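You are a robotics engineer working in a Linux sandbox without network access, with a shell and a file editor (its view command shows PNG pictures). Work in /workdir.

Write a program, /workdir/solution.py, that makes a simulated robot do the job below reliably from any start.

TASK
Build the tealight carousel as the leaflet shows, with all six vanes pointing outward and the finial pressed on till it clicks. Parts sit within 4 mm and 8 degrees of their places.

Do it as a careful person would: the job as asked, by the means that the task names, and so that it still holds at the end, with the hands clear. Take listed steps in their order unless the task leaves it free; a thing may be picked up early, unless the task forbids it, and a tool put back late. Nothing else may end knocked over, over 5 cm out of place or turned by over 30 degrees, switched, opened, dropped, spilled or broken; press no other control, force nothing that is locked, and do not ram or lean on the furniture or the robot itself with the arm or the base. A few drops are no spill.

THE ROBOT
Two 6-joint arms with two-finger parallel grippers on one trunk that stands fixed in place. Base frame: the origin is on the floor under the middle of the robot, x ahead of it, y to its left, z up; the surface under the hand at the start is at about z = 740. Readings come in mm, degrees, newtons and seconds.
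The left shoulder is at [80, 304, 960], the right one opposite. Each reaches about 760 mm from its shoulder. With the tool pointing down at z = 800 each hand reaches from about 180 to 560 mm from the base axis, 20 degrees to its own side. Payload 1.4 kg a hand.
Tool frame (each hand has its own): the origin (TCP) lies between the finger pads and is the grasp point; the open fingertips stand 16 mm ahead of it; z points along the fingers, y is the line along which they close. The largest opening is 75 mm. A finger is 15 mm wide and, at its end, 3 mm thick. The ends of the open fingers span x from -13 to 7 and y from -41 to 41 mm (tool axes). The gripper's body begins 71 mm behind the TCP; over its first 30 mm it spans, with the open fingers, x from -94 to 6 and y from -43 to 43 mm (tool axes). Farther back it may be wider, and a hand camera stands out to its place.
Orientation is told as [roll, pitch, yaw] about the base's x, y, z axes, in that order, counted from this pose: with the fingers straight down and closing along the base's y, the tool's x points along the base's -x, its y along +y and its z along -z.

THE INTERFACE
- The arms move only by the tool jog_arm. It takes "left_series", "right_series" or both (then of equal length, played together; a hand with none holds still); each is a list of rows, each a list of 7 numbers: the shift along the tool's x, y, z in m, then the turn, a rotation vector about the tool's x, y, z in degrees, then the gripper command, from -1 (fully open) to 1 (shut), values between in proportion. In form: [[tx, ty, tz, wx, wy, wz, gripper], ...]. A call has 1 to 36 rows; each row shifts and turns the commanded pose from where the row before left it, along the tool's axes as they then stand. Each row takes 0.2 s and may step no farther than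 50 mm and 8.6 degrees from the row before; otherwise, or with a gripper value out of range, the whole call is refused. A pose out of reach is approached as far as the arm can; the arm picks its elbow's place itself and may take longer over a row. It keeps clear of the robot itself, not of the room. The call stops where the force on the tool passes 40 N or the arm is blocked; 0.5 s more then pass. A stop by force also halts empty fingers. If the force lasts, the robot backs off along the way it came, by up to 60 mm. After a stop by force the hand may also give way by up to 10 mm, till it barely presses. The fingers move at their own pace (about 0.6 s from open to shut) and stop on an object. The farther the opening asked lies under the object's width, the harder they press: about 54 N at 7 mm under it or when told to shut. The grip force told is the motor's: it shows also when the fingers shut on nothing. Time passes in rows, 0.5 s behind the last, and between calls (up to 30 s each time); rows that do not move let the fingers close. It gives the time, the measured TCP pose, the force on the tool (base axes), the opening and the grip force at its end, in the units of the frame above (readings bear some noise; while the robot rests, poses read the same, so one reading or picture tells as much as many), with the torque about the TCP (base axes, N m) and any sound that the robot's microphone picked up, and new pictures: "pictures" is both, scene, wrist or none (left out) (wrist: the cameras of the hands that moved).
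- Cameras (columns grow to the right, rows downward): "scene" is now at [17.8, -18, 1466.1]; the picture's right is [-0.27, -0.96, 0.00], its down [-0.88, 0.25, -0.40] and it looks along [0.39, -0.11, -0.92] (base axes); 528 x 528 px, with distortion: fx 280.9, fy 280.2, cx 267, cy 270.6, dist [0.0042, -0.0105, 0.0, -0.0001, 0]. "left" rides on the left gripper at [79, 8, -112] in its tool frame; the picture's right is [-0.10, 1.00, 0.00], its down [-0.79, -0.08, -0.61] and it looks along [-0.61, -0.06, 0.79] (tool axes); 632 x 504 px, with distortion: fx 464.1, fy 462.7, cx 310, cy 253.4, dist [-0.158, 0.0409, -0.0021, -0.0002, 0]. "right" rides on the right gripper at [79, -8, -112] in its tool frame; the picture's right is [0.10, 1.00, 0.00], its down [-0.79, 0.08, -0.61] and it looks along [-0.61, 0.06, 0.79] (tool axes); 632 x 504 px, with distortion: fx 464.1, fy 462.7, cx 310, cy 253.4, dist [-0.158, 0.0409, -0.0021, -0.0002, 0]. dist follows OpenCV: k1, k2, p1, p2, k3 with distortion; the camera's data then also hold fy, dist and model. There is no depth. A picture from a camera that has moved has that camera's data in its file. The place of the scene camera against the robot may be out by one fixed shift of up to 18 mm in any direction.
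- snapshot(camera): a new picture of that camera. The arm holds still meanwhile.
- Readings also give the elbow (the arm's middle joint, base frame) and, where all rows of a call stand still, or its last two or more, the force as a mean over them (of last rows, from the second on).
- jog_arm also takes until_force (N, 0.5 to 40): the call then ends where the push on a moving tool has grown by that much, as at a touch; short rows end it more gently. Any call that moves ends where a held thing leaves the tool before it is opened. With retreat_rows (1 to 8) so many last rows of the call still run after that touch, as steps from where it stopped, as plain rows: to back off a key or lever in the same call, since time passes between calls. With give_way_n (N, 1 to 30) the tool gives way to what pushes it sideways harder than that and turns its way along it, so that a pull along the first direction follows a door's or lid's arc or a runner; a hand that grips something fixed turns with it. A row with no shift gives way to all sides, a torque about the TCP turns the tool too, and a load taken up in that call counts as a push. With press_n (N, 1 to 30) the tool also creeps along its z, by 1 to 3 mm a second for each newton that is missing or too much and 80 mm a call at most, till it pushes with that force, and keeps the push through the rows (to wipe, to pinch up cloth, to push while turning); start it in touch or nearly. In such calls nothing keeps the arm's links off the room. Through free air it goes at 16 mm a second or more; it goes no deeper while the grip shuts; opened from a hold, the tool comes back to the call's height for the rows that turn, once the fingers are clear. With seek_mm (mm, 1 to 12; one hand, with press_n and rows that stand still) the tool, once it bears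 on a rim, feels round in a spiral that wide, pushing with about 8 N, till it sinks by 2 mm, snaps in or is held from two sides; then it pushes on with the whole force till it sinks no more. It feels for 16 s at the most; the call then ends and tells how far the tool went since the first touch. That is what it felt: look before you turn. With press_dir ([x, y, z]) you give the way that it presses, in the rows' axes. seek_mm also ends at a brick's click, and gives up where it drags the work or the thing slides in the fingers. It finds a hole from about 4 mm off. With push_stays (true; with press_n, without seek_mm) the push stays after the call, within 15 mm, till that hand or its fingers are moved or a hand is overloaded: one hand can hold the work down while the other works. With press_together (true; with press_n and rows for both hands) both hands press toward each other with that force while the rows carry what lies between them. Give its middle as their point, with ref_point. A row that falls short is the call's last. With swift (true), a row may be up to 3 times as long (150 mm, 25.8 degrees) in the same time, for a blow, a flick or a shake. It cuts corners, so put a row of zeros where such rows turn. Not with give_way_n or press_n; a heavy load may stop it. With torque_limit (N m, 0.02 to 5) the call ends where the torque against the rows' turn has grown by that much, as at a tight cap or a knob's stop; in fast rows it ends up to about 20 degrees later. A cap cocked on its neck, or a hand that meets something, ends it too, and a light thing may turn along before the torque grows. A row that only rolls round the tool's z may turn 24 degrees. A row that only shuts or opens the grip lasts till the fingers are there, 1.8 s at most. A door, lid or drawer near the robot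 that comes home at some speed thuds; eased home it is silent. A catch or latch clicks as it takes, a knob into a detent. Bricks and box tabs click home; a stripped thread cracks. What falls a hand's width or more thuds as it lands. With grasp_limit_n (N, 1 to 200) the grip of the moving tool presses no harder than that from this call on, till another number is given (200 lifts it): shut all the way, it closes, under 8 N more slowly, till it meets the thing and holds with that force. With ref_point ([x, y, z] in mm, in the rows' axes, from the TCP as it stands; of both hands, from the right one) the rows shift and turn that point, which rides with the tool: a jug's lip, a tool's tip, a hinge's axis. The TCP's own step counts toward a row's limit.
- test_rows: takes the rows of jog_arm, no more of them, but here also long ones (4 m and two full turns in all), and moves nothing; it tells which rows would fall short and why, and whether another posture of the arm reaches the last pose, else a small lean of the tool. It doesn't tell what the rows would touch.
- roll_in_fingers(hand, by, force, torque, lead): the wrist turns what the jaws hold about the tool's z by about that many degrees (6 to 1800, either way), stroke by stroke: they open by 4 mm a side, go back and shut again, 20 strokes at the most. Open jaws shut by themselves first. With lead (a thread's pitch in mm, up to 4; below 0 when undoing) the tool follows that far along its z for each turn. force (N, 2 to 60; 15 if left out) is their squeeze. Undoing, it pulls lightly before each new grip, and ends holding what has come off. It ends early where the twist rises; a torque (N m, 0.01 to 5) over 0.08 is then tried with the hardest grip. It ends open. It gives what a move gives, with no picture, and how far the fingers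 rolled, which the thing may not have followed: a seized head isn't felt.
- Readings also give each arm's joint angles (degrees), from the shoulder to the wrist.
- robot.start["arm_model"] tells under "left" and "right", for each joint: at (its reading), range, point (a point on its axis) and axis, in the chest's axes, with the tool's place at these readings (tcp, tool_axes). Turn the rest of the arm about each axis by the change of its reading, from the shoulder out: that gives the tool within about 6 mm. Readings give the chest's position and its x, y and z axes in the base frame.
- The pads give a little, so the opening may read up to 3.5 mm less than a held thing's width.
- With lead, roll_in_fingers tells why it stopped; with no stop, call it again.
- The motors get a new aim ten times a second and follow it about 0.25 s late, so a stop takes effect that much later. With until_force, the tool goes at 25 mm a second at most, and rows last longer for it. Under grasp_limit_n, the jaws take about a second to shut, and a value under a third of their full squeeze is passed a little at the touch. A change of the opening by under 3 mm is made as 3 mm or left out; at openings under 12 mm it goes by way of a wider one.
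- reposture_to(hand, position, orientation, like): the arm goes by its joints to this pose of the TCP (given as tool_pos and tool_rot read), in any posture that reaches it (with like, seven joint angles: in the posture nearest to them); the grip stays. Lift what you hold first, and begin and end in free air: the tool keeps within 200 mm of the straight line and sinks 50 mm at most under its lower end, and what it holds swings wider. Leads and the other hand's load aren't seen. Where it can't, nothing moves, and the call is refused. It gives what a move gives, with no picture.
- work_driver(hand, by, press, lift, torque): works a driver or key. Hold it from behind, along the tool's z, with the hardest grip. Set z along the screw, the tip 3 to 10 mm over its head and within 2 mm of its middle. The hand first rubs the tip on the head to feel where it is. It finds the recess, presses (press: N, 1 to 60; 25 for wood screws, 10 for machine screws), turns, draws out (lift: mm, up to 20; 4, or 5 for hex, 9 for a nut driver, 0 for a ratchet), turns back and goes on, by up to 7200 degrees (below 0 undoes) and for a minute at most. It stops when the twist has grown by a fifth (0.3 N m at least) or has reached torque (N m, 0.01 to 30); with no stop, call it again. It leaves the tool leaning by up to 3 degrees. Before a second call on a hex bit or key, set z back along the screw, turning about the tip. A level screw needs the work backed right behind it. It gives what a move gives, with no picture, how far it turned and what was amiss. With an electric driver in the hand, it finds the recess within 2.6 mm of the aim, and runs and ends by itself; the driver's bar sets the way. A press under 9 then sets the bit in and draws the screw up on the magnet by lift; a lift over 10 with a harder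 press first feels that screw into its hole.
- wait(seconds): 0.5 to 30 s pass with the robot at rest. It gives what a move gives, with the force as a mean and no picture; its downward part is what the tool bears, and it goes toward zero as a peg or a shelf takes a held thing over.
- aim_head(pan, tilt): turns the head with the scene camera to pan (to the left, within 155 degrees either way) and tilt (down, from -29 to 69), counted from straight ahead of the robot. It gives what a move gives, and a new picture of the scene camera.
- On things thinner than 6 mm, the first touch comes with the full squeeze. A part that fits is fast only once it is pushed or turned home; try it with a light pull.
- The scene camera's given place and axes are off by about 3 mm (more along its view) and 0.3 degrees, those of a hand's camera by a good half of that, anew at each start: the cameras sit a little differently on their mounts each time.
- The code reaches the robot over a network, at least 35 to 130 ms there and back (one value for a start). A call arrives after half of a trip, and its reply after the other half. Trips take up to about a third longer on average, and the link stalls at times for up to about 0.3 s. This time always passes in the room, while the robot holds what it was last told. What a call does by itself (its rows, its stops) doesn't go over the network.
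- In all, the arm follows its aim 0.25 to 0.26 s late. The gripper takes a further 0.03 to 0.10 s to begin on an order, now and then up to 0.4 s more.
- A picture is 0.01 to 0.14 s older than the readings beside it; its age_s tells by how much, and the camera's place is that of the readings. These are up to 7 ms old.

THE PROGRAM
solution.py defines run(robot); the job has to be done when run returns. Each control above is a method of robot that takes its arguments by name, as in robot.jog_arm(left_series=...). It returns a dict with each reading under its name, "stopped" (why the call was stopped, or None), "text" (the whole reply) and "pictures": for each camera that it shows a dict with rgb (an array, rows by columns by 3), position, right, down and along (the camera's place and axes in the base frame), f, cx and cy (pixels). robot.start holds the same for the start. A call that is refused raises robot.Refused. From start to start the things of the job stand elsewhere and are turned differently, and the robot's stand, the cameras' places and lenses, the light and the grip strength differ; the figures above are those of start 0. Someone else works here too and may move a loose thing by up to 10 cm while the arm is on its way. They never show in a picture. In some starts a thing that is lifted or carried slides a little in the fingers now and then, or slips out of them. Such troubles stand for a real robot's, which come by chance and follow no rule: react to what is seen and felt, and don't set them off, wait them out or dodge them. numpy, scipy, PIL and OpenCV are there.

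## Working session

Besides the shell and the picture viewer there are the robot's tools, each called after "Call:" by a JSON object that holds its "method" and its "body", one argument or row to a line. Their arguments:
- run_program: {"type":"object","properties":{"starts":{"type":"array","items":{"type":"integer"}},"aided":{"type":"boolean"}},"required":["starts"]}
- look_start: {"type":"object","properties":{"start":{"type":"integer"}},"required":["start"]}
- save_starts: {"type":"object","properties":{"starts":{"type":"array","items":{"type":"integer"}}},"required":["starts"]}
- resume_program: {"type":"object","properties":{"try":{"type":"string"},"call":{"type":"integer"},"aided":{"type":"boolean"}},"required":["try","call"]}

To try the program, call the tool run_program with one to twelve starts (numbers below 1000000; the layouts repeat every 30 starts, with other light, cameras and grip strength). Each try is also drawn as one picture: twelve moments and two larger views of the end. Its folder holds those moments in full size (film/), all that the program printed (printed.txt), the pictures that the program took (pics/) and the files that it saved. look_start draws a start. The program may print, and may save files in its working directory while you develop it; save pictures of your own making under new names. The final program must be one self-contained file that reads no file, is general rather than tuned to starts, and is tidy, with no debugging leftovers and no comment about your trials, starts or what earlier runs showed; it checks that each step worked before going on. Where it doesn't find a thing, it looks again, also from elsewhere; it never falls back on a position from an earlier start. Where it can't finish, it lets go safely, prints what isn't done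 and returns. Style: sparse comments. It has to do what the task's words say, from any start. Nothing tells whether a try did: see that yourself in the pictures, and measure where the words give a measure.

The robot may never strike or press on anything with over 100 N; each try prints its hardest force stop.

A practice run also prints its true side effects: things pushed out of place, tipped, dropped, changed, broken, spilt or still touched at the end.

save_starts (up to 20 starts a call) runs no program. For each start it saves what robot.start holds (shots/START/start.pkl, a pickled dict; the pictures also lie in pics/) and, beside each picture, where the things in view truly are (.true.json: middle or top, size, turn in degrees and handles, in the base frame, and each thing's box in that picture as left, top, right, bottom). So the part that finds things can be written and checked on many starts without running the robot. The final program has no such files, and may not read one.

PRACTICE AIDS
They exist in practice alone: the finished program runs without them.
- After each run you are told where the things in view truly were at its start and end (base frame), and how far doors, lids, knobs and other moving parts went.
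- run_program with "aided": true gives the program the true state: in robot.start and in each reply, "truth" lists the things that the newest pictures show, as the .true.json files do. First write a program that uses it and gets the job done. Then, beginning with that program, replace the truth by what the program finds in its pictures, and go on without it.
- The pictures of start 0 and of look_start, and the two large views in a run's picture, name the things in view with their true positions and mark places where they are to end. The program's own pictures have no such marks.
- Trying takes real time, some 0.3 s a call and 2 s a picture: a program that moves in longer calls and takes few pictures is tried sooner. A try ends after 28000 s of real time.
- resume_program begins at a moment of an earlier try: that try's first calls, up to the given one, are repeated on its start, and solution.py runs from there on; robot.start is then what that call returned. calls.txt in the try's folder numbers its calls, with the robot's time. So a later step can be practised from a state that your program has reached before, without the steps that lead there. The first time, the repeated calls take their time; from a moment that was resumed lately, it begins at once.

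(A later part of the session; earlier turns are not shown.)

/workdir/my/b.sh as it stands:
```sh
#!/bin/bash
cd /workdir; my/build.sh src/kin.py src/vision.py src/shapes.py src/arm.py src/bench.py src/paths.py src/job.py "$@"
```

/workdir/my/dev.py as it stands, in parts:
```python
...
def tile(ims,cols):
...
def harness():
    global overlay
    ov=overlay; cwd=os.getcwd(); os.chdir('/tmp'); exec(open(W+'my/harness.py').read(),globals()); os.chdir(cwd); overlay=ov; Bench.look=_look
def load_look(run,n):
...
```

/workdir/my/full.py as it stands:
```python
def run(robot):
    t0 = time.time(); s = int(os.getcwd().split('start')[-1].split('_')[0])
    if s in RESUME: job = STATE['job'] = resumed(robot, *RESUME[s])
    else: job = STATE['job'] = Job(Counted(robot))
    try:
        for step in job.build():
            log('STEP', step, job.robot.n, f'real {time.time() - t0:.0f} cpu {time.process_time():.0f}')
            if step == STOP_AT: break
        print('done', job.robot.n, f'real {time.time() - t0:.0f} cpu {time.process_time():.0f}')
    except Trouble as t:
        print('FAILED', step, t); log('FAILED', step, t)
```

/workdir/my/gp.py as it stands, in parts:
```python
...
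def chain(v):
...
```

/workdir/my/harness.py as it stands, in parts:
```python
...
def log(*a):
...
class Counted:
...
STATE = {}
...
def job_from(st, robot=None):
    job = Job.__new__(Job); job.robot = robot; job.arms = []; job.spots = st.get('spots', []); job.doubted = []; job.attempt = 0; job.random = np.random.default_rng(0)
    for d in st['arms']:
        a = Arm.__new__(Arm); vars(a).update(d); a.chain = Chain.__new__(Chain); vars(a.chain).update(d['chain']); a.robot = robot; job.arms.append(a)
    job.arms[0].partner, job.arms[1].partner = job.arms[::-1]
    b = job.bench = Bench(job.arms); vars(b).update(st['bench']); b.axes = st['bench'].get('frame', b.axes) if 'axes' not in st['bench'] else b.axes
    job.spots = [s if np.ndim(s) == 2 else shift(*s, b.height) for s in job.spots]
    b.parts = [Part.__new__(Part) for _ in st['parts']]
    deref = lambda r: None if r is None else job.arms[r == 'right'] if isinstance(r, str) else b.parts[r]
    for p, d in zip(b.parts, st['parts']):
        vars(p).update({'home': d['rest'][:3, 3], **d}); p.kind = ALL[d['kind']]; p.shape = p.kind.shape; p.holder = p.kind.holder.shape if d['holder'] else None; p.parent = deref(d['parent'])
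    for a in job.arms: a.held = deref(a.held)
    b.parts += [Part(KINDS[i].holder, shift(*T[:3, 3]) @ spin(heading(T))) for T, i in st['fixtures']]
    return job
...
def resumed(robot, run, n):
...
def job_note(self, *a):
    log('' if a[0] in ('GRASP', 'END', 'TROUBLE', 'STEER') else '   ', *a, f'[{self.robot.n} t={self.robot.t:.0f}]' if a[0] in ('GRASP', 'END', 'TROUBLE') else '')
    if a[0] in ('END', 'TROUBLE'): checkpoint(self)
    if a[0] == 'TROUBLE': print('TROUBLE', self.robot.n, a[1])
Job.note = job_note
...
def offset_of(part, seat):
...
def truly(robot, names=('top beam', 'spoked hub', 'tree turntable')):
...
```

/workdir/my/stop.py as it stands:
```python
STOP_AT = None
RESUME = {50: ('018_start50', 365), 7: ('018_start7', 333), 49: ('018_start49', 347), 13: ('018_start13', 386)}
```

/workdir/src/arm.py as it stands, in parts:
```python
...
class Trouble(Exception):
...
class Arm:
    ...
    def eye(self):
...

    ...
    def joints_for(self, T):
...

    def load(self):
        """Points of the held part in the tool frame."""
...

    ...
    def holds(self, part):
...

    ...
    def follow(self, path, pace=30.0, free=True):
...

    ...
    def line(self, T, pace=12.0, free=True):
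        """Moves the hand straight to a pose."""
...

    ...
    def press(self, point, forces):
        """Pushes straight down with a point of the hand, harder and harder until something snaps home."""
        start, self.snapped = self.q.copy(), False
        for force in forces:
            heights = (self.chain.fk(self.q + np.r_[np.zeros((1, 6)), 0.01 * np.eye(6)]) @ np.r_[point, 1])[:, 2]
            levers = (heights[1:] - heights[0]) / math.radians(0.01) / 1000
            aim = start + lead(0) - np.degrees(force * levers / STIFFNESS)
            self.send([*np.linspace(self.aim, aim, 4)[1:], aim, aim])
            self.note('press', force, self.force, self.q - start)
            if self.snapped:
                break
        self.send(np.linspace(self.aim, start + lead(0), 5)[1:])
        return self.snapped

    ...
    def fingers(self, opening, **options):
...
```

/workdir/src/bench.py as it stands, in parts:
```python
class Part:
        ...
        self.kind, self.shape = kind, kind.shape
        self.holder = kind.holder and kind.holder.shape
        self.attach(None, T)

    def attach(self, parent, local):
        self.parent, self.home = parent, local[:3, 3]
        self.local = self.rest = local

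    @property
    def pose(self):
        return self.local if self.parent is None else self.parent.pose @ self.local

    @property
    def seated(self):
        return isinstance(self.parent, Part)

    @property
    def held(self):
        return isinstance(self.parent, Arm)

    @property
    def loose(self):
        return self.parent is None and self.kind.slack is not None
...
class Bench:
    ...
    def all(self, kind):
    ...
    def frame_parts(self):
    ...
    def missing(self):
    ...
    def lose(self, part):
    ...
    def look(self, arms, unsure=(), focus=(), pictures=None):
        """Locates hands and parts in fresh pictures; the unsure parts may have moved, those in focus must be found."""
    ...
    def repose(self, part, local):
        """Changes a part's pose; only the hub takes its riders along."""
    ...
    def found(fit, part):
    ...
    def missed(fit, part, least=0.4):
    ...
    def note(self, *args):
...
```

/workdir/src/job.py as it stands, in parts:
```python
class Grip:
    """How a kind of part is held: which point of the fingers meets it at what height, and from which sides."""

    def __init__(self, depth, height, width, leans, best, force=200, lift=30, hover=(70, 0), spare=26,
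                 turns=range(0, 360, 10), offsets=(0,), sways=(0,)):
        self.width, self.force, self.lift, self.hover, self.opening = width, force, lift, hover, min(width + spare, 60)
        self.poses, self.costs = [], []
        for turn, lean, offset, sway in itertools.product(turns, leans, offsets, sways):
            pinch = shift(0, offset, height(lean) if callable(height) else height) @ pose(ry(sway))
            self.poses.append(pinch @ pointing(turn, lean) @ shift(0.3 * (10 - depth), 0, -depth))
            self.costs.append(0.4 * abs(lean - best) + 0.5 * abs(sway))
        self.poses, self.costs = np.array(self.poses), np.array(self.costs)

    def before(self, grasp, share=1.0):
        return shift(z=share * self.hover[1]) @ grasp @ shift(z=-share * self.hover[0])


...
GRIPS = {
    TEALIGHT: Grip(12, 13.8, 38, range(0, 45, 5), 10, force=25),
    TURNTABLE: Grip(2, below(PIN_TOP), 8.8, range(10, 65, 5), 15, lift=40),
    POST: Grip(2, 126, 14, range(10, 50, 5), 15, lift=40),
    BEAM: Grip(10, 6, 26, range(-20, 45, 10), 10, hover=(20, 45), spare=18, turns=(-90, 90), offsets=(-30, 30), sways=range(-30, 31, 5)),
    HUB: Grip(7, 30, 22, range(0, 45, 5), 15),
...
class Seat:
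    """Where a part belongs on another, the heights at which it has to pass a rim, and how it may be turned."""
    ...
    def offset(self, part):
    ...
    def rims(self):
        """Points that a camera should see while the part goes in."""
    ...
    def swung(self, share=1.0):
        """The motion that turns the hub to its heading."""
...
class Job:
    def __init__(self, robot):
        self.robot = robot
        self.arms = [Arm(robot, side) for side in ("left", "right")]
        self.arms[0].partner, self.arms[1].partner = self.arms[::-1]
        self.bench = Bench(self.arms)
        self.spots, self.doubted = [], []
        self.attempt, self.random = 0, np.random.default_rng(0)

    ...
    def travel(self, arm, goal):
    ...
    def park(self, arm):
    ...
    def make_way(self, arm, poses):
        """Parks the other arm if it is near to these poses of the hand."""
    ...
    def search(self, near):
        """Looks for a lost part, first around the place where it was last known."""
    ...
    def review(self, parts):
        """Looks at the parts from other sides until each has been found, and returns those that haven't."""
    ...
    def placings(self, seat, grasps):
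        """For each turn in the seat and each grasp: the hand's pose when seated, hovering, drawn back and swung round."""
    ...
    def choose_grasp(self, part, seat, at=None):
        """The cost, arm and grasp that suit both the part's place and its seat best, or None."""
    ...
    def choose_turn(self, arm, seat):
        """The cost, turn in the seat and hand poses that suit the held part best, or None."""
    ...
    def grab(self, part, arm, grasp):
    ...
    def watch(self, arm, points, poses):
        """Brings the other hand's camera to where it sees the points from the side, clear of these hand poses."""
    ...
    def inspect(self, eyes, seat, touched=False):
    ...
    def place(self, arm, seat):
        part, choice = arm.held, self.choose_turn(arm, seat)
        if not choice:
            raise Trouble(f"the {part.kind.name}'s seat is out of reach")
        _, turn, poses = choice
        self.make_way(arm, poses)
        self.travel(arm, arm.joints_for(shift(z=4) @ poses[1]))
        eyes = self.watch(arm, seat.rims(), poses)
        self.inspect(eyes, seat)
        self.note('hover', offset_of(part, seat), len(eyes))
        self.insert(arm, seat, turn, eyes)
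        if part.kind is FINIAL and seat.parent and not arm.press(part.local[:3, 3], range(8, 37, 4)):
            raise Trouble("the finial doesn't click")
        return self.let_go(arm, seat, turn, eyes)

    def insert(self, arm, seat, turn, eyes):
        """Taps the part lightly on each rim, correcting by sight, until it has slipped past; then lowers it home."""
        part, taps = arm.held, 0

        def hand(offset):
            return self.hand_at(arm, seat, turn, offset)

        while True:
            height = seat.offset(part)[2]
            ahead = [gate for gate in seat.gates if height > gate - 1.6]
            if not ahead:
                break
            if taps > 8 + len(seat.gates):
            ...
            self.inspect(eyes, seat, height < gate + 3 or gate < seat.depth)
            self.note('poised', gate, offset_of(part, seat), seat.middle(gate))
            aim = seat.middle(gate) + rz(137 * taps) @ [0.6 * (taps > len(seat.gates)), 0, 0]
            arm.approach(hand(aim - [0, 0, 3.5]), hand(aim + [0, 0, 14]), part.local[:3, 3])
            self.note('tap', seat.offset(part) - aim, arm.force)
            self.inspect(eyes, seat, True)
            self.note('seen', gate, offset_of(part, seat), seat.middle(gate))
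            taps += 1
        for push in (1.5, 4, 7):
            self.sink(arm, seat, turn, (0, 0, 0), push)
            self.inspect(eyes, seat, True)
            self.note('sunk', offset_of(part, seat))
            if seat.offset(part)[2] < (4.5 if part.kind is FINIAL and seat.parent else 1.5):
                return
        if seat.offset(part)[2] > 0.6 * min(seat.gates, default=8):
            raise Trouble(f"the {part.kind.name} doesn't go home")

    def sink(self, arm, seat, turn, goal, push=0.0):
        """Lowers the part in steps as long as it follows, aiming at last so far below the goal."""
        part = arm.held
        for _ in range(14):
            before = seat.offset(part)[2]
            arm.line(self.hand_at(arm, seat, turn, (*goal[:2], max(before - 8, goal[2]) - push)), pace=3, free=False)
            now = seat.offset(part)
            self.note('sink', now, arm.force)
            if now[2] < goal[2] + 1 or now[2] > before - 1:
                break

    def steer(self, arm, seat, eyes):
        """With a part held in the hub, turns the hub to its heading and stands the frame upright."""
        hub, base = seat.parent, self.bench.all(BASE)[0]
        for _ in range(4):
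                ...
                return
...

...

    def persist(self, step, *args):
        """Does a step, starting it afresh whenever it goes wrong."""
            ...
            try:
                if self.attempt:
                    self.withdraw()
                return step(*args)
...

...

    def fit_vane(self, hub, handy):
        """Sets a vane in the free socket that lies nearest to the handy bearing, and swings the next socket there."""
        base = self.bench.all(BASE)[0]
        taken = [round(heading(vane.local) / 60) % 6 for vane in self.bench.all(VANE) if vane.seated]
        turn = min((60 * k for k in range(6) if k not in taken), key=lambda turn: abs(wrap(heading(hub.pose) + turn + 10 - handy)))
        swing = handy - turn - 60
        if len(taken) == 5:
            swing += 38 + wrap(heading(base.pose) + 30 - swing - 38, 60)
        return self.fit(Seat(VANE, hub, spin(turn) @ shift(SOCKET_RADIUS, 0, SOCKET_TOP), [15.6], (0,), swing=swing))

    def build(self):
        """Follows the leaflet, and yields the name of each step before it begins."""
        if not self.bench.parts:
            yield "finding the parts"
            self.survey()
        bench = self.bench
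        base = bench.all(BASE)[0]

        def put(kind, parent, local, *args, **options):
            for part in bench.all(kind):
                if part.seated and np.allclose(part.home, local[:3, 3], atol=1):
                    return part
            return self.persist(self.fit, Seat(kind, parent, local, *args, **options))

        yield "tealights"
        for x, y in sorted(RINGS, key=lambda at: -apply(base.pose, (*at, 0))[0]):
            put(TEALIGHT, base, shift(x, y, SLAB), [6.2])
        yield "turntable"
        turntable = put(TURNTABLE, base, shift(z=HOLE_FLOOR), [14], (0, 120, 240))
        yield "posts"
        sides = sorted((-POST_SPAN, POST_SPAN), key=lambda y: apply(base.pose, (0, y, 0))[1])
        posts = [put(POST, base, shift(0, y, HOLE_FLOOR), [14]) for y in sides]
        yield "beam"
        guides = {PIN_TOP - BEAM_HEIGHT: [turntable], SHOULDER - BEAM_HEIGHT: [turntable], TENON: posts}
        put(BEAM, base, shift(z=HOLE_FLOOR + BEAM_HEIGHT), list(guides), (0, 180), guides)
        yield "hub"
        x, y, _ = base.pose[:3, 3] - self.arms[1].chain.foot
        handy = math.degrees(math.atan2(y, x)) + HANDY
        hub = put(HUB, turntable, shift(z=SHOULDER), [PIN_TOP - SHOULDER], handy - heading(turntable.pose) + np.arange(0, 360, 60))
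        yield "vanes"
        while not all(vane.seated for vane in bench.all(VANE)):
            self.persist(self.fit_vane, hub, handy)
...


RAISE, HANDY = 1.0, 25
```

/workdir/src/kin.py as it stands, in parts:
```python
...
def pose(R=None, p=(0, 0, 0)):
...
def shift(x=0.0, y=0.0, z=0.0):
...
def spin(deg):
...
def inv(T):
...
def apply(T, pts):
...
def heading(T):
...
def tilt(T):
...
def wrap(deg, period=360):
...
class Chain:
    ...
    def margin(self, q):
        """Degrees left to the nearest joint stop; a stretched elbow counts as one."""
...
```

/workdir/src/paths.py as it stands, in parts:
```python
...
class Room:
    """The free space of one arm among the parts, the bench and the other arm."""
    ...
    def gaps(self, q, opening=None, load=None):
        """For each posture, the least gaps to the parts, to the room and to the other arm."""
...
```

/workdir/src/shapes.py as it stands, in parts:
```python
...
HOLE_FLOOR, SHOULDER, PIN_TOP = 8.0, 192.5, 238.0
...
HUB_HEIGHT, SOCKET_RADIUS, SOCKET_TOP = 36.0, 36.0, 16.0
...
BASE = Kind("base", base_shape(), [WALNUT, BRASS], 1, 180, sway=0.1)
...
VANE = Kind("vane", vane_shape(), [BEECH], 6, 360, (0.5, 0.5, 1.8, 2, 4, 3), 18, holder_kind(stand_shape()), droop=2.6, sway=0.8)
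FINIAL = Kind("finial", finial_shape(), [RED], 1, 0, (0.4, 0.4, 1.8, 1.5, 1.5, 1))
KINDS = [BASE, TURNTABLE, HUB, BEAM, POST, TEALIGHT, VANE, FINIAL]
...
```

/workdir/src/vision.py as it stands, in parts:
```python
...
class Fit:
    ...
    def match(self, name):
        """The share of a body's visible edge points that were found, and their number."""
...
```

```bash
cd /workdir && cp -r src old/src026 && cat my/build.sh && sed -n 1,40p src/kin.py && python - <<'EOF'
import re
p='src/job.py'; s=open(p).read()

s=s.replace('''class Grip:
    """How a kind''','''HANDY = 25  # degrees left of the line from the right shoulder to the hub: there a vane is set in most easily
FINIAL_RIM = 10.9


class Grip:
    """How a kind''',1)
s=s.replace("\n\nRAISE, HANDY = 1.0, 25\n","").replace("\n\nRAISE, HANDY = 1.0, 25","")

old=s[s.index("        self.insert(arm, seat, turn, eyes)\n        if part.kind is FINIAL"):s.index("    def insert(")]
new='''        self.insert(arm, seat, turn, eyes)
        self.let_go(arm, seat, turn, eyes)
        for _ in range(2):
            if part.seated and part.kind is not FINIAL and part.askew and not self.review([part]) and part.askew:
                self.take_again([part], seat.swing, push=True)
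        return part

'''
s=s.replace(old,new)

s=s.replace('''        part, taps = arm.held, 0

        def hand''','''        part, taps, arm.snapped = arm.held, 0, False

        def hand''')
old=s[s.index("        for push in (1.5, 4, 7):"):s.index("    def sink(")]
new='''        snaps = part.kind is FINIAL and seat.parent is not None
        for push in (1.5, 4, 7):
            self.sink(arm, seat, turn, (0, 0, 0), push)
            self.inspect(eyes, seat, True)
            self.note('sunk', offset_of(part, seat))
            if seat.offset(part)[2] < (4.5 if snaps else 1.5):
                break
        else:
            if seat.offset(part)[2] > 0.6 * min(seat.gates, default=8):
                raise Trouble(f"the {part.kind.name} doesn't go home")
        if snaps:
            if not arm.snapped and not arm.press(part.local[:3, 3], range(8, 45, 4)):
                raise Trouble("the finial doesn't click")
            self.bench.look(eyes, self.bench.frame_parts())

'''
s=s.replace(old,new)

old=s[s.index("    def steer("):s.index("    def persist(")]
new='''    def upright(self, swing):
        """The hub's pose at a heading when the frame doesn't lean."""
        base = self.bench.all(BASE)[0].pose
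        return base @ shift(z=HOLE_FLOOR + SHOULDER) @ spin(swing - heading(base))

    def square(self, swing):
        """The nearest heading of the hub at which its spokes lie as the leaflet shows them."""
        return swing + wrap(heading(self.bench.all(BASE)[0].pose) + 30 - swing, 60)

    def stray(self, hub, swing):
        """How far the hub has to go sideways and to turn to stand upright at a heading."""
        return (self.upright(swing) - hub.pose)[:3, 3] * [1, 1, 0], wrap(swing - heading(hub.pose))

    def steer(self, arm, seat, eyes):
        """With a part held in the hub, turns the hub to its heading and stands the frame upright."""
        hub = seat.parent
        for _ in range(4):
            lean, by = self.stray(hub, seat.swing)
            self.note('STEER', lean, by, offset_of(arm.held, seat), truly(self.robot))
            if np.linalg.norm(lean) < 2 and abs(by) < 2:
                return
            if seat.kind is VANE:
                lean[2] = 1 - seat.offset(arm.held)[2]  # a vane that bears on the hub would tip it
            centre = hub.pose[:3, 3]
            righting = pose((self.upright(seat.swing) @ inv(hub.pose @ spin(by)))[:3, :3], centre + lean) @ shift(*-centre)
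            poses = [righting @ seat.swung(share) @ arm.pose for share in np.linspace(0, 1, int(abs(by) / 10) + 2)[1:]]
            arm.follow(arm.joints_for(np.array(poses)), pace=6, free=False)
            self.bench.repose(hub, hub.local @ spin(by))
            if self.bench.missed(self.bench.look(eyes, self.bench.frame_parts()), hub):
                return

    def let_go(self, arm, seat, turn, eyes):
        part, bench = arm.held, self.bench
        if seat.swing is not None:
            with contextlib.suppress(Trouble):
                self.steer(arm, seat, eyes)
        arm.held = None
        part.attach(seat.parent, seat.local @ turn)
        arm.fingers(arm.opening + 14)
        arm.line(arm.pose @ shift(z=-40), pace=8)
        fit = bench.look(eyes, [part, *(bench.frame_parts() if part.wobbly else ())])
        self.note('END', offset_of(part, seat), fit.match(part), truly(self.robot))
        if not bench.found(fit, part) and self.review([part]):
            bench.lose(part)
            raise Trouble(f"the {part.kind.name} has left its seat")

    def take_again(self, parts, swing, push=False):
        """Grips the handiest of some seated parts anew, to push it home or to steer the hub with it."""
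        options = []
        for part in parts:
            seat = Seat(part.kind, part.parent, shift(*part.home) @ spin(heading(part.local)), [], (0,), swing=swing)
            choice = self.choose_grasp(part, seat)
            options += [(*choice, part, seat)] if choice else []
        self.note('AGAIN', [part.kind.name for part in parts], len(options), swing)
        if options:
            _, arm, grasp, part, seat = min(options, key=lambda option: option[0])
            poses = self.placings(seat, grasp[None])[:, 0, 0]
            self.make_way(arm, poses)
            self.travel(arm, arm.joints_for(GRIPS[part.kind].before(part.pose @ grasp)))
            eyes = self.watch(arm, seat.rims(), poses)
            self.grab(part, arm, grasp)
            if push:
                self.insert(arm, seat, np.eye(4), eyes)
            self.let_go(arm, seat, np.eye(4), eyes)

    def withdraw(self):
        """Gets both hands clear of the parts after a step has gone wrong."""
        for arm in self.arms:
            if arm.held and not arm.holds(arm.held):
                self.bench.lose(arm.held)
            if not arm.held and arm.grip > 0.9:
                arm.fingers(arm.opening + 16)
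            for _ in range(5):
                if Room(self.bench, arm, alone=True).gaps(arm.q, load=arm.load())[0, 0] > 10:
                    break
                arm.line(shift(z=25) @ arm.pose if arm.held else shift(z=10) @ arm.pose @ shift(z=-25), pace=6)

    def recover(self):
        self.withdraw()
        doubted, self.doubted = self.doubted, []
        if doubted:
            self.review(doubted)
        if self.bench.missing():
            self.search(self.bench.lost_at)

'''
s=s.replace(old,new)
s=s.replace('''                if self.attempt:
                    self.withdraw()''','''                if self.attempt:
                    self.recover()''')

old=s[s.index("    def fit_vane("):s.index("    def build(")]
new='''    def fit_vane(self, hub, handy):
        """Sets a vane in the free socket that lies nearest to the handy bearing, and swings the next socket there."""
        vanes = [vane for vane in self.bench.all(VANE) if vane.seated]
        free = [turn for turn in range(0, 360, 60) if all(abs(wrap(heading(vane.local) - turn)) > 30 for vane in vanes)]
        if not free:
            return
        turn = min(free, key=lambda turn: abs(wrap(heading(hub.pose) + turn + 10 - handy)))
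        off = wrap(heading(hub.pose) + turn - handy)
        if vanes and abs(off) > (10 if self.attempt > 1 else 30) and not any(arm.held for arm in self.arms):
            return self.take_again(vanes, heading(hub.pose) - np.clip(off, -45, 45))
        swing = handy - turn - 60 if len(free) > 1 else self.square(handy - turn - 22)
        self.fit(Seat(VANE, hub, spin(turn) @ shift(SOCKET_RADIUS, 0, SOCKET_TOP), [15.6], (0,), swing=swing))

    def verify(self, hub, finial):
        """Looks the carousel over with the hands clear, and rights it by the finial if it leans."""
        for again in (True, True, False):
            for arm in self.arms:
                self.park(arm)
            self.unseen = self.review([part for part in self.bench.parts if part.seated])
            swing = self.square(heading(hub.pose))
            lean, by = self.stray(hub, swing)
            self.note('VERIFY', lean, by, [p.kind.name for p in self.unseen], [p.kind.name for p in self.bench.parts if p.seated and p.askew], truly(self.robot))
            if not again or (np.linalg.norm(lean) < 3 and abs(by) < 5):
                break
            self.take_again([finial], swing)

    def put_back(self, arm):
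        """Sets a held part down in a free holder or on a place that it came from."""
        halts = self.halts(Seat(arm.held.kind, None, np.eye(4), [], (0,) if arm.held.kind is VANE else range(0, 360, 10)))
        halts = [halt for halt in halts if self.choose_turn(arm, halt)]
        if halts:
            part = self.place(arm, halts[0])
            part.attach(None, part.pose)

    def lay_down(self, arm):
        """Lowers a held part to a bare piece of the bench and lets go of it."""
        bench, room = self.bench, Room(self.bench, arm, alone=True)
        low, high = bench.extent
        spots = apply(bench.axes, self.random.uniform(low, high, (300, 3)))
        poses = np.tile(arm.pose, (len(spots), 1, 1))
        poses[:, :3, 3] = spots
        poses[:, 2, 3] = bench.height + 1 + arm.pose[2, 3] - apply(arm.pose, arm.load())[:, 2].min()
        q = arm.joints_for(poses)
        best = poses[np.argmax(np.minimum(room.gaps(q, load=arm.load())[:, 0], 4 * arm.chain.margin(q)))]
        self.travel(arm, arm.joints_for(shift(z=60) @ best))
        arm.line(best, pace=5, free=False)
        part, arm.held = arm.held, None
        part.attach(None, part.pose)
        arm.fingers(arm.opening + 14)
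        arm.line(shift(z=60) @ arm.pose, pace=8)

    def finish(self):
        """Lets go of whatever is still held, and clears the hands."""
        for arm in self.arms:
            for step in (self.put_back, self.lay_down, self.park, self.park):
                with contextlib.suppress(Trouble, self.robot.Refused):
                    self.withdraw()
                    if arm.held or step == self.park:
                        step(arm)

    def undone(self):
        """What is left to do."""
        notes = []
        for kind in KINDS[1:]:
            good = [part for part in self.bench.all(kind) if part.seated and not part.askew and part not in self.unseen]
            if len(good) < kind.count:
                notes.append(f"{kind.name}: {len(good)} of {kind.count} in place")
        return notes

'''
s=s.replace(old,new)
s=s.replace("self.spots, self.doubted = [], []","self.spots, self.doubted, self.unseen = [], [], []")
s=s.replace("[14], (0, 120, 240))","[14], (60, 180, 300))")
old=s[s.index('''        while not all(vane.seated'''):]
new='''        for _ in range(14):
            self.persist(self.fit_vane, hub, handy)
        if not all(vane.seated for vane in bench.all(VANE)):
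            raise Trouble("the free sockets can't be brought within reach")
        yield "finial"
        finial = put(FINIAL, hub, shift(z=HUB_HEIGHT), [FINIAL_RIM], swing=self.square(heading(hub.pose)))
        yield "last look"
        self.persist(self.verify, hub, finial)
'''
s=s.replace(old,new)
open(p,'w').write(s)

p='src/bench.py'; s=open(p).read()
s=s.replace('''    @property
    def leeway(self):''','''    @property
    def askew(self):
        """Whether a seated part sits high or aslant."""
        return self.local[2, 3] - self.home[2] > 2.8 or tilt(self.local) > 6.5

    @property
    def leeway(self):''')
open(p,'w').write(s)

p='src/arm.py'; s=open(p).read()
s=s.replace("start, self.snapped = self.q.copy(), False","start = self.q.copy()")
open(p,'w').write(s)
EOF
grep -n "def tilt" -A4 src/kin.py; grep -n "^import\|^from" src/*.py
```

```text
#!/bin/bash
# usage: build.sh file...   -> solution.py
cd /workdir; out=""; for f in "$@"; do cat $f; echo; echo; done > solution.py; python3 -c "import ast;ast.parse(open('/workdir/solution.py').read())"
"""Builds the tealight carousel: finds the parts with the hand cameras, then fits them together by sight and touch."""
import itertools
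import math
from functools import cached_property

import cv2
import numpy as np
from scipy.sparse.csgraph import dijkstra
from scipy.spatial import ConvexHull, cKDTree
from scipy.spatial.distance import cdist
from scipy.spatial.transform import Rotation

DOWN = np.diag([-1.0, 1.0, -1.0])


def unit(v):
    v = np.asarray(v, float)
    return v / max(np.linalg.norm(v), 1e-12)


def rot(vec):
    return cv2.Rodrigues(np.asarray(vec, float))[0]


def rotvec(R):
    return Rotation.from_matrix(R).as_rotvec()


def rx(deg):
    return rot([math.radians(deg), 0, 0])


def ry(deg):
    return rot([0, math.radians(deg), 0])


def rz(deg):
    return rot([0, 0, math.radians(deg)])


77:def tilt(T):
78-    return math.degrees(math.acos(np.clip(T[2, 2], -1, 1)))
79-
80-
81-def wrap(deg, period=360):
src/kin.py:2:import itertools
src/kin.py:3:import math
src/kin.py:4:from functools import cached_property
src/kin.py:6:import cv2
src/kin.py:7:import numpy as np
src/kin.py:8:from scipy.sparse.csgraph import dijkstra
src/kin.py:9:from scipy.spatial import ConvexHull, cKDTree
src/kin.py:10:from scipy.spatial.distance import cdist
src/kin.py:11:from scipy.spatial.transform import Rotation
```

```bash
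cd /workdir && python - <<'EOF'
p='src/job.py'; s=open(p).read()
s=s.replace('''        self.insert(arm, seat, turn, eyes)
        self.let_go(arm, seat, turn, eyes)
        for _ in range(2):''','''        try:
            self.insert(arm, seat, turn, eyes)
        except Trouble:
            if not arm.snapped:
                raise
        self.let_go(arm, seat, turn, eyes)
        for _ in range(2):''')
open(p,'w').write(s)
p='src/kin.py'; s=open(p).read()
s=s.replace("import itertools\n","import contextlib\nimport itertools\n")
open(p,'w').write(s)
p='my/harness.py'; s=open(p).read()
s=s.replace("job.doubted = [];","job.doubted = []; job.unseen = [];")
s=s.replace("('GRASP', 'END', 'TROUBLE', 'STEER') else '   '","('GRASP', 'END', 'TROUBLE', 'STEER', 'AGAIN', 'VERIFY') else '   '")
s=s.replace("    if a[0] == 'TROUBLE': print('TROUBLE', self.robot.n, a[1])","    if a[0] in ('TROUBLE', 'AGAIN', 'VERIFY'): print(a[0], self.robot.n, *a[1:])")
open(p,'w').write(s)
open('my/full.py','w').write('''def run(robot):
    t0 = time.time(); s = int(os.getcwd().split('start')[-1].split('_')[0])
    if s in RESUME: job = STATE['job'] = resumed(robot, *RESUME[s])
    else: job = STATE['job'] = Job(Counted(robot))
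    try:
        for step in job.build():
            log('STEP', step, job.robot.n, f'real {time.time() - t0:.0f} cpu {time.process_time():.0f}')
            if step == STOP_AT: break
    except Trouble as t:
        print('FAILED', step, t); log('FAILED', step, t)
        job.finish()
    print('undone', job.undone(), job.robot.n, f't {job.robot.t:.0f} real {time.time() - t0:.0f} cpu {time.process_time():.0f}')
''')
open('my/stop.py','w').write("STOP_AT = None\nRESUME = {}\n")
EOF
my/b.sh my/harness.py my/stop.py my/full.py; df -h /workdir | tail -1; du -sh runs
```

```text
/dev/vda        252G  4.4G   77G   6% /
2.8G	runs
```

Call:
{"method": "run_program", "body": {
  "starts": [19,13,24,20],
  "aided": true
}}

```text
start 19: the program ran to its end; ended at 1060 s after 429 calls; force stops 0; side effects: none; picture: runs/027_start19/film.png
truly, at the start (base frame, mm): carousel base middle [470.0, -43.0, 763.0], turned -89.0 degrees; tree turntable middle [484.0, 288.0, 871.0], turned -89.0 degrees; tealight middle [327.0, 120.0, 757.0], turned -89.0 degrees; tealight middle [326.0, 192.0, 757.0], turned -89.0 degrees; tealight middle [399.0, 121.0, 757.0], turned -89.0 degrees; tealight middle [398.0, 193.0, 757.0], turned -89.0 degrees; turned post middle [329.0, 265.0, 836.0], turned -89.0 degrees; turned post middle [328.0, 325.0, 836.0], turned -89.0 degrees; top beam middle [600.0, -300.0, 765.0], turned -89.0 degrees; spoked hub middle [516.0, 153.0, 767.0], turned -79.0 degrees; fan vane middle [360.0, -225.0, 769.0], turned 1.0 degrees; fan vane middle [361.0, -305.0, 769.0], turned 1.0 degrees; fan vane middle [363.0, -385.0, 769.0], turned 1.0 degrees; fan vane middle [485.0, -223.0, 769.0], turned 1.0 degrees; fan vane middle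 [486.0, -303.0, 769.0], turned 1.0 degrees; fan vane middle [488.0, -382.0, 769.0], turned 1.0 degrees
truly, at the end (base frame, mm): carousel base middle [470.0, -43.0, 763.0], turned -89.0 degrees; tree turntable middle [470.0, -43.0, 876.0], turned -90.0 degrees; tealight middle [536.0, 14.0, 779.0], turned -62.0 degrees; tealight middle [538.0, -97.0, 779.0], turned -128.0 degrees; tealight middle [403.0, 13.0, 779.0], turned -103.0 degrees; tealight middle [405.0, -99.0, 779.0], turned -119.0 degrees; turned post middle [468.0, 37.0, 841.0], turned -109.0 degrees; turned post middle [472.0, -123.0, 841.0], turned -100.0 degrees; top beam middle [604.0, -302.0, 765.0], turned -109.0 degrees; spoked hub middle [516.0, 153.0, 767.0], turned -79.0 degrees; fan vane middle [360.0, -225.0, 769.0], turned 1.0 degrees; fan vane middle [361.0, -305.0, 769.0], turned 1.0 degrees; fan vane middle [363.0, -385.0, 769.0], turned 1.0 degrees; fan vane middle [485.0, -223.0, 769.0], turned 1.0 degrees; fan vane middle [486.0, -302.0, 769.0], turned 1.0 degrees; fan vane middle [488.0, -382.0, 769.0], turned 1.0 degrees
TROUBLE 387 the beam doesn't go in
TROUBLE 409 the right arm can't reach so far
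TROUBLE 410 the beam's seat is out of reach
TROUBLE 410 the beam's seat is out of reach
TROUBLE 410 the beam's seat is out of reach
TROUBLE 410 the beam's seat is out of reach
FAILED beam the beam's seat is out of reach
undone ['hub: 0 of 1 in place', 'beam: 0 of 1 in place', 'vane: 0 of 6 in place', 'finial: 0 of 1 in place'] 429 t 1060 real 919 cpu 164

start 13: the program ran to its end; ended at 2077 s after 842 calls; force stops 0; side effects: none; picture: runs/027_start13/film.png
truly, at the start (base frame, mm): carousel base middle [513.0, -204.0, 763.0], turned -90.0 degrees; tree turntable middle [535.0, 126.0, 871.0], turned -90.0 degrees; tealight middle [374.0, -38.0, 757.0], turned -90.0 degrees; tealight middle [374.0, 34.0, 757.0], turned -90.0 degrees; tealight middle [446.0, -39.0, 757.0], turned -90.0 degrees; tealight middle [446.0, 33.0, 757.0], turned -90.0 degrees; turned post middle [380.0, 107.0, 836.0], turned -90.0 degrees; turned post middle [380.0, 167.0, 836.0], turned -90.0 degrees; top beam middle [637.0, -464.0, 765.0], turned -90.0 degrees; spoked hub middle [564.0, -9.0, 767.0], turned -80.0 degrees; fan vane middle [399.0, -383.0, 769.0], turned 0.0 degrees; fan vane middle [399.0, -463.0, 769.0], turned 0.0 degrees; fan vane middle [399.0, -543.0, 769.0], turned 0.0 degrees; fan vane middle [524.0, -384.0, 769.0], turned 0.0 degrees; fan vane middle [524.0, -464.0, 769.0], turned 0.0 degrees; fan vane middle [524.0, -544.0, 769.0], turned 0.0 degrees
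truly, at the end (base frame, mm): carousel base middle [514.0, -204.0, 763.0], turned -90.0 degrees; tree turntable middle [514.0, -204.0, 876.0], turned -156.0 degrees; tealight middle [579.0, -148.0, 779.0], turned -110.0 degrees; tealight middle [579.0, -260.0, 779.0], turned -90.0 degrees; tealight middle [448.0, -260.0, 779.0], turned -112.0 degrees; tealight middle [448.0, -148.0, 779.0], turned -114.0 degrees; turned post middle [514.0, -284.0, 841.0], turned -140.0 degrees; turned post middle [514.0, -124.0, 841.0], turned -121.0 degrees; top beam middle [514.0, -204.0, 917.0], turned -90.0 degrees; spoked hub middle [514.0, -205.0, 967.0], turned -29.0 degrees; fan vane middle [452.0, -242.0, 967.0], turned -149.0 degrees; fan vane middle [451.0, -169.0, 967.0], turned 151.0 degrees; fan vane middle [513.0, -132.0, 967.0], turned 91.0 degrees; fan vane middle [516.0, -277.0, 967.0], turned -89.0 degrees; fan vane middle [578.0, -240.0, 967.0], turned -29.0 degrees; fan vane middle [577.0, -168.0, 967.0], turned 31.0 degrees
TROUBLE 334 the hand doesn't get to the beam
TROUBLE 440 the beam doesn't go in
VERIFY 842 [0.04 0.03 0.  ] -1.7898470645073985 [] [] beam [ 514. -204.] -90.0 hub [ 514. -205.] -29.0 turn [ 514. -204.] -156.0
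undone [] 842 t 2077 real 2056 cpu 377

start 24: the program ran to its end; ended at 1956 s after 787 calls; force stops 0; side effects: none; picture: runs/027_start24/film.png
truly, at the start (base frame, mm): carousel base middle [517.0, -179.0, 763.0], turned -90.0 degrees; tree turntable middle [537.0, 151.0, 871.0], turned -90.0 degrees; tealight middle [377.0, 58.0, 757.0], turned -90.0 degrees; tealight middle [449.0, -14.0, 757.0], turned -90.0 degrees; tealight middle [449.0, 58.0, 757.0], turned -90.0 degrees; turned post middle [382.0, 131.0, 836.0], turned -90.0 degrees; turned post middle [382.0, 191.0, 836.0], turned -90.0 degrees; top beam middle [641.0, -439.0, 765.0], turned -90.0 degrees; spoked hub middle [567.0, 16.0, 767.0], turned -80.0 degrees; fan vane middle [403.0, -359.0, 769.0], turned 0.0 degrees; fan vane middle [403.0, -439.0, 769.0], turned 0.0 degrees; fan vane middle [403.0, -519.0, 769.0], turned 0.0 degrees; fan vane middle [528.0, -359.0, 769.0], turned 0.0 degrees; fan vane middle [528.0, -439.0, 769.0], turned 0.0 degrees; fan vane middle [528.0, -519.0, 769.0], turned 0.0 degrees; finial middle [637.0, 91.0, 764.0], turned -90.0 degrees
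truly, at the end (base frame, mm): carousel base middle [517.0, -179.0, 763.0], turned -90.0 degrees; tree turntable middle [517.0, -179.0, 876.0], turned -94.0 degrees; tealight middle [582.0, -234.0, 779.0], turned -100.0 degrees; tealight middle [584.0, -122.0, 779.0], turned -127.0 degrees; tealight middle [451.0, -234.0, 779.0], turned -124.0 degrees; tealight middle [451.0, -123.0, 779.0], turned -108.0 degrees; turned post middle [517.0, -99.0, 841.0], turned -122.0 degrees; turned post middle [517.0, -259.0, 841.0], turned -147.0 degrees; top beam middle [518.0, -179.0, 917.0], turned -90.0 degrees; spoked hub middle [517.0, -179.0, 967.0], turned -29.0 degrees; fan vane middle [454.0, -144.0, 967.0], turned 151.0 degrees; fan vane middle [455.0, -216.0, 967.0], turned -149.0 degrees; fan vane middle [516.0, -107.0, 967.0], turned 91.0 degrees; fan vane middle [580.0, -215.0, 967.0], turned -29.0 degrees; fan vane middle [518.0, -252.0, 967.0], turned -89.0 degrees; fan vane middle [579.0, -142.0, 967.0], turned 31.0 degrees
TROUBLE 17 the tealight is not where it was
AGAIN 590 ['vane'] 1 -260.1765546931871
TROUBLE 686 the vane doesn't go in
VERIFY 787 [0.81 0.47 0.  ] -0.8213031408262452 [] [] beam [ 518. -179.] -90.0 hub [ 517. -179.] -29.0 turn [ 517. -179.] -94.0
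undone [] 787 t 1956 real 1889 cpu 433

start 20: the program ran to its end; ended at 977 s after 364 calls; force stops 4, the hardest at 40 N; side effects: none; picture: runs/027_start20/film.png
truly, at the start (base frame, mm): carousel base middle [411.0, -176.0, 763.0], turned -90.0 degrees; tree turntable middle [431.0, 154.0, 871.0], turned -90.0 degrees; tealight middle [271.0, -12.0, 757.0], turned -90.0 degrees; tealight middle [271.0, 60.0, 757.0], turned -90.0 degrees; tealight middle [343.0, -12.0, 757.0], turned -90.0 degrees; tealight middle [343.0, 60.0, 757.0], turned -90.0 degrees; turned post middle [276.0, 133.0, 836.0], turned -90.0 degrees; turned post middle [276.0, 193.0, 836.0], turned -90.0 degrees; top beam middle [537.0, -436.0, 765.0], turned -90.0 degrees; spoked hub middle [461.0, 19.0, 767.0], turned -80.0 degrees; fan vane middle [298.0, -357.0, 769.0], turned 0.0 degrees; fan vane middle [298.0, -437.0, 769.0], turned 0.0 degrees; fan vane middle [299.0, -517.0, 769.0], turned 0.0 degrees; fan vane middle [423.0, -356.0, 769.0], turned 0.0 degrees; fan vane middle [423.0, -436.0, 769.0], turned 0.0 degrees; fan vane middle [424.0, -516.0, 769.0], turned 0.0 degrees
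truly, at the end (base frame, mm): carousel base middle [414.0, -177.0, 763.0], turned -90.0 degrees; tree turntable middle [414.0, -177.0, 876.0], turned -150.0 degrees; tealight middle [481.0, -121.0, 779.0], turned -115.0 degrees; tealight middle [480.0, -232.0, 779.0], turned -102.0 degrees; tealight middle [347.0, -233.0, 779.0], turned -118.0 degrees; tealight middle [347.0, -121.0, 779.0], turned -104.0 degrees; turned post middle [414.0, -97.0, 841.0], turned -119.0 degrees; turned post middle [415.0, -257.0, 841.0], turned -141.0 degrees; top beam middle [539.0, -420.0, 765.0], turned -92.0 degrees; spoked hub middle [463.0, 18.0, 767.0], turned -80.0 degrees; fan vane middle [301.0, -357.0, 769.0], turned 0.0 degrees; fan vane middle [302.0, -437.0, 769.0], turned 0.0 degrees; fan vane middle [302.0, -517.0, 769.0], turned 0.0 degrees; fan vane middle [426.0, -357.0, 769.0], turned 0.0 degrees; fan vane middle [427.0, -437.0, 769.0], turned 0.0 degrees; fan vane middle [427.0, -517.0, 769.0], turned 0.0 degrees
TROUBLE 239 the right arm was stopped: stopped in row 7 (right hand): the held thing left the tool; the commanded pose is now the measured one
TROUBLE 265 the right arm was stopped: stopped in row 18 (right hand): the force on the tool passed its limit at 40 N (the readings are from after the stop); the commanded pose is now the measured one
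TROUBLE 288 the right arm was stopped: stopped in row 17 (right hand): the force on the tool passed its limit at 40 N (the readings are from after the stop); the commanded pose is now the measured one
TROUBLE 313 the right arm was stopped: stopped in row 19 (right hand): the force on the tool passed its limit at 40 N (the readings are from after the stop); the commanded pose is now the measured one
TROUBLE 339 the hand doesn't get to the beam
TROUBLE 361 the right arm was stopped: stopped in row 16 (right hand): the force on the tool passed its limit at 40 N (the readings are from after the stop); the commanded pose is now the measured one
FAILED beam the right arm was stopped: stopped in row 16 (right hand): the force on the tool passed its limit at 40 N (the readings are from after the stop); the commanded pose is now the measured one
undone ['hub: 0 of 1 in place', 'beam: 0 of 1 in place', 'vane: 0 of 6 in place', 'finial: 0 of 1 in place'] 364 t 977 real 822 cpu 122
```

```bash
cd /workdir; cat my/part.sh; awk '/STEP beam/{f=1} f' runs/027_start20/out.txt | head -60 | cut -c1-200; grep -n "" runs/027_start20/calls.txt | sed -n 232,242p | cut -c1-220
```

```text
#!/bin/bash
# run from-call to-call
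awk -v a=$2 -v b=$3 '{ if ($1=="look") n=$2; else if (match($0,/\[[0-9]+ t=/)) n=substr($0,RSTART+1,RLENGTH-4)+0; if (n>=a && n<=b) print }' /workdir/runs/$1/out.txt | grep -v -E "^ +(reach|reject)" | cut -c1-${4:-150}
STEP beam 226 real 426 cpu 100
 GRASP beam right 15.0 -89.68 [226 t=547]
  look 229 r 370/404 d=6.9mm,2.0° 0.4s
  look 231 r 368/408 d=0.5mm,0.2° 0.2s
      reach [-0.01  1.51 -1.13]
      reach [-1.17  0.3  -1.73]
      reach [-0.48 -0.6  -1.24]
  look 235 r 301/353 d=0.3mm,0.2° 0.2s
    opening 26.8 [0.43 0.1  1.03] 
  look 238 r 197/203 d=0.3mm,0.1° held 0.88/184 [-0.2  0.2  0.2  0.3 -0.   0.2] 0.3s
  STOPPED 239 stopped in row 7 (right hand): the held thing left the tool; the commanded pose is now the measured one
  text 239 stopped in row 7 (right hand): the held thing left the tool; the commanded pose is now the measured one
 TROUBLE the right arm was stopped: stopped in row 7 (right hand): the held thing left the tool; the commanded pose is now the measured one [239 t=584]
  look 243 r 884/1090 d=8.6mm,4.5° 0.8s
      found beam [ 537. -425.] [  0.92 291.     0.89   0.79   0.85]
 GRASP beam right 17.96 89.57 [243 t=593]
  look 246 r 520/669 d=3.4mm,0.8° vane12:0.51/97 0.4s
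  look 248 r 415/521 d=1.6mm,0.2° 0.3s
      reach [-3.03  1.73 -7.45]
      reach [-0.21 -0.89 -6.95]
      reach [ 0.4   0.02 -6.55]
      reach [ 1.11  1.33 -5.74]
  look 253 r 360/446 d=1.9mm,0.1° 0.2s
      reach [ 0.91  0.76 -7.33]
      reach [ 0.81  1.66 -6.83]
      reach [ 0.61  1.66 -6.43]
      reach [ 0.51  1.05 -6.13]
  look 258 r 282/421 d=1.0mm,0.0° vane7:0.33/100 vane12:0.50/64 0.1s
      reach [ 0.69  1.13 -6.91]
      reach [ 0.49  0.94 -6.1 ]
      reach [ 0.39  1.04 -6.11]
      reach [ 0.3   0.84 -5.71]
  look 263 r 360/440 d=2.8mm,0.4° 0.6s
      reach [ 0.58  1.91 -7.16]
  STOPPED 265 stopped in row 18 (right hand): the force on the tool passed its limit at 40 N (the readings are from after the stop); the commanded pose is now the measured one
  text 265 stops so far: 1, the hardest at 40 N | stopped in row 18 (right hand): the force on the tool passed its limit at 40 N (the readings are from after the stop); the commanded pose is now the m
 TROUBLE the right arm was stopped: stopped in row 18 (right hand): the force on the tool passed its limit at 40 N (the readings are from after the stop); the commanded pose is now the measured one [2
  text 266 stops so far: 1, the hardest at 40 N
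 GRASP beam right 17.96 89.65 [266 t=669]
  text 267 stops so far: 1, the hardest at 40 N
  text 268 stops so far: 1, the hardest at 40 N
  look 269 r 533/649 d=6.0mm,0.3° 0.3s
  text 270 stops so far: 1, the hardest at 40 N
  look 271 r 433/537 d=0.6mm,0.1° 0.3s
  text 272 stops so far: 1, the hardest at 40 N
      reach [ 1.35 -0.46 -7.48]
  text 273 stops so far: 1, the hardest at 40 N
      reach [ 0.34 -1.15 -7.28]
  text 274 stops so far: 1, the hardest at 40 N
      reach [ 0.74 -0.35 -6.48]
  text 275 stops so far: 1, the hardest at 40 N
      reach [ 0.53  1.26 -5.97]
  look 276 r 368/437 d=1.9mm,0.1° 0.2s
  text 277 stops so far: 1, the hardest at 40 N
      reach [ 0.99  2.89 -7.36]
  text 278 stops so far: 1, the hardest at 40 N
      reach [ 0.59  1.59 -6.56]
  text 279 stops so far: 1, the hardest at 40 N
      reach [ 0.6   1.79 -6.16]
  text 280 stops so far: 1, the hardest at 40 N
232:232 565.9 s jog_arm
233:233 570.5 s jog_arm
234:234 575.1 s jog_arm
235:235 575.2 s snapshot
236:236 576.6 s jog_arm
237:237 579.4 s jog_arm
238:238 579.5 s snapshot
239:239 583.5 s jog_arm
240:240 584.7 s jog_arm
241:241 591.4 s jog_arm
242:242 592.8 s jog_arm
```

View /workdir/runs/027_start20/film.png

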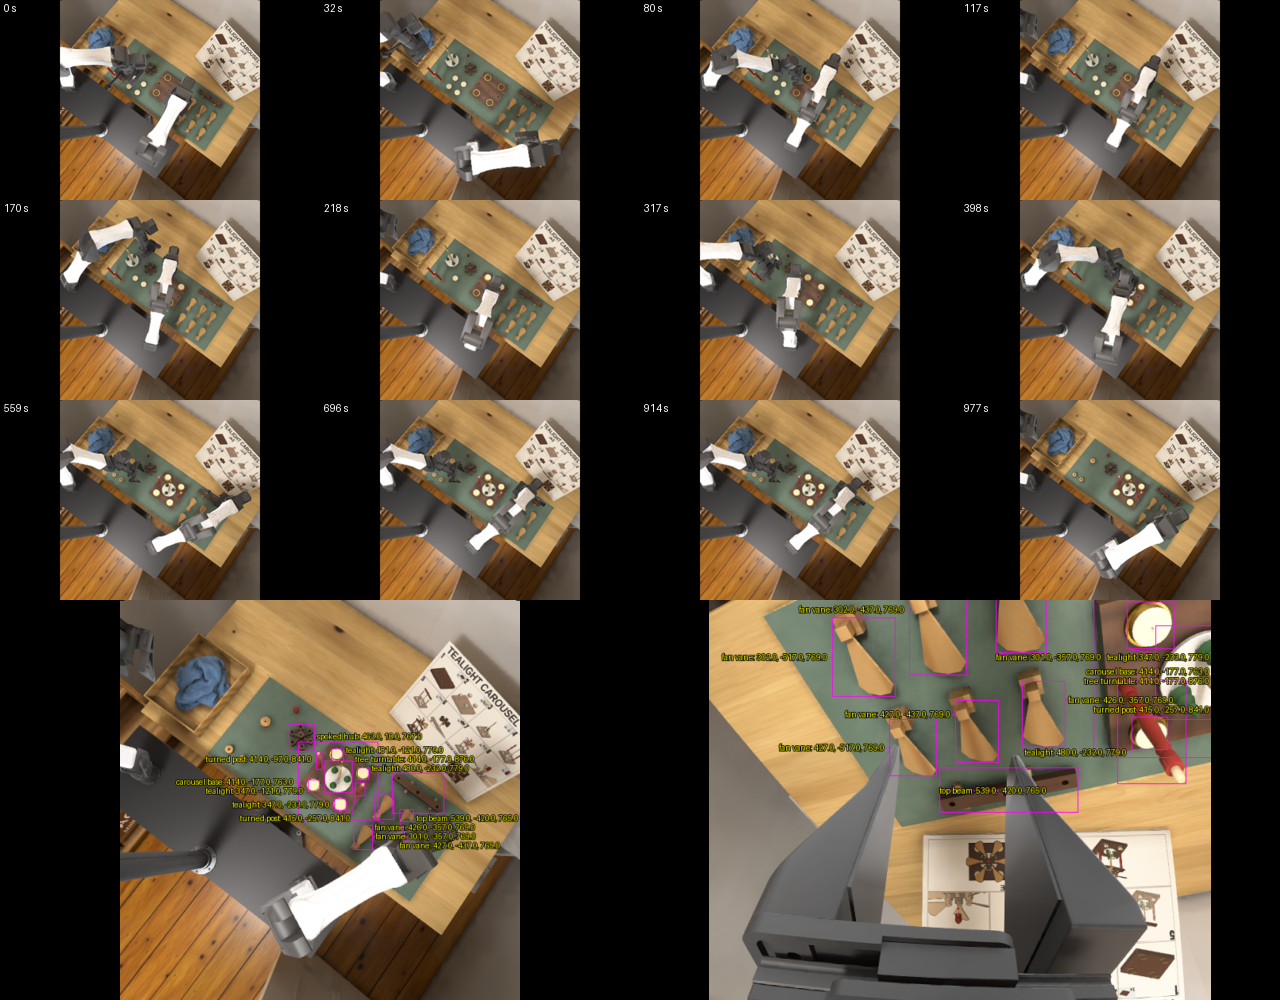

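```bash
cd /workdir && cat my/show.py && python my/show.py 027_start20 229 238 243 253
```

```text
exec(open('/workdir/my/dev.py').read()); harness()
run=sys.argv[1]; ims=[]
for n in sys.argv[2:]:
    job,k=load_look(run,int(n)); fit=job.bench.look(**k)
    ims+=[overlay(fit,v,1,flip=True) for v in fit.views]
cv2.imwrite(W+'my/a.png',tile(ims,min(3,len(ims))))
```

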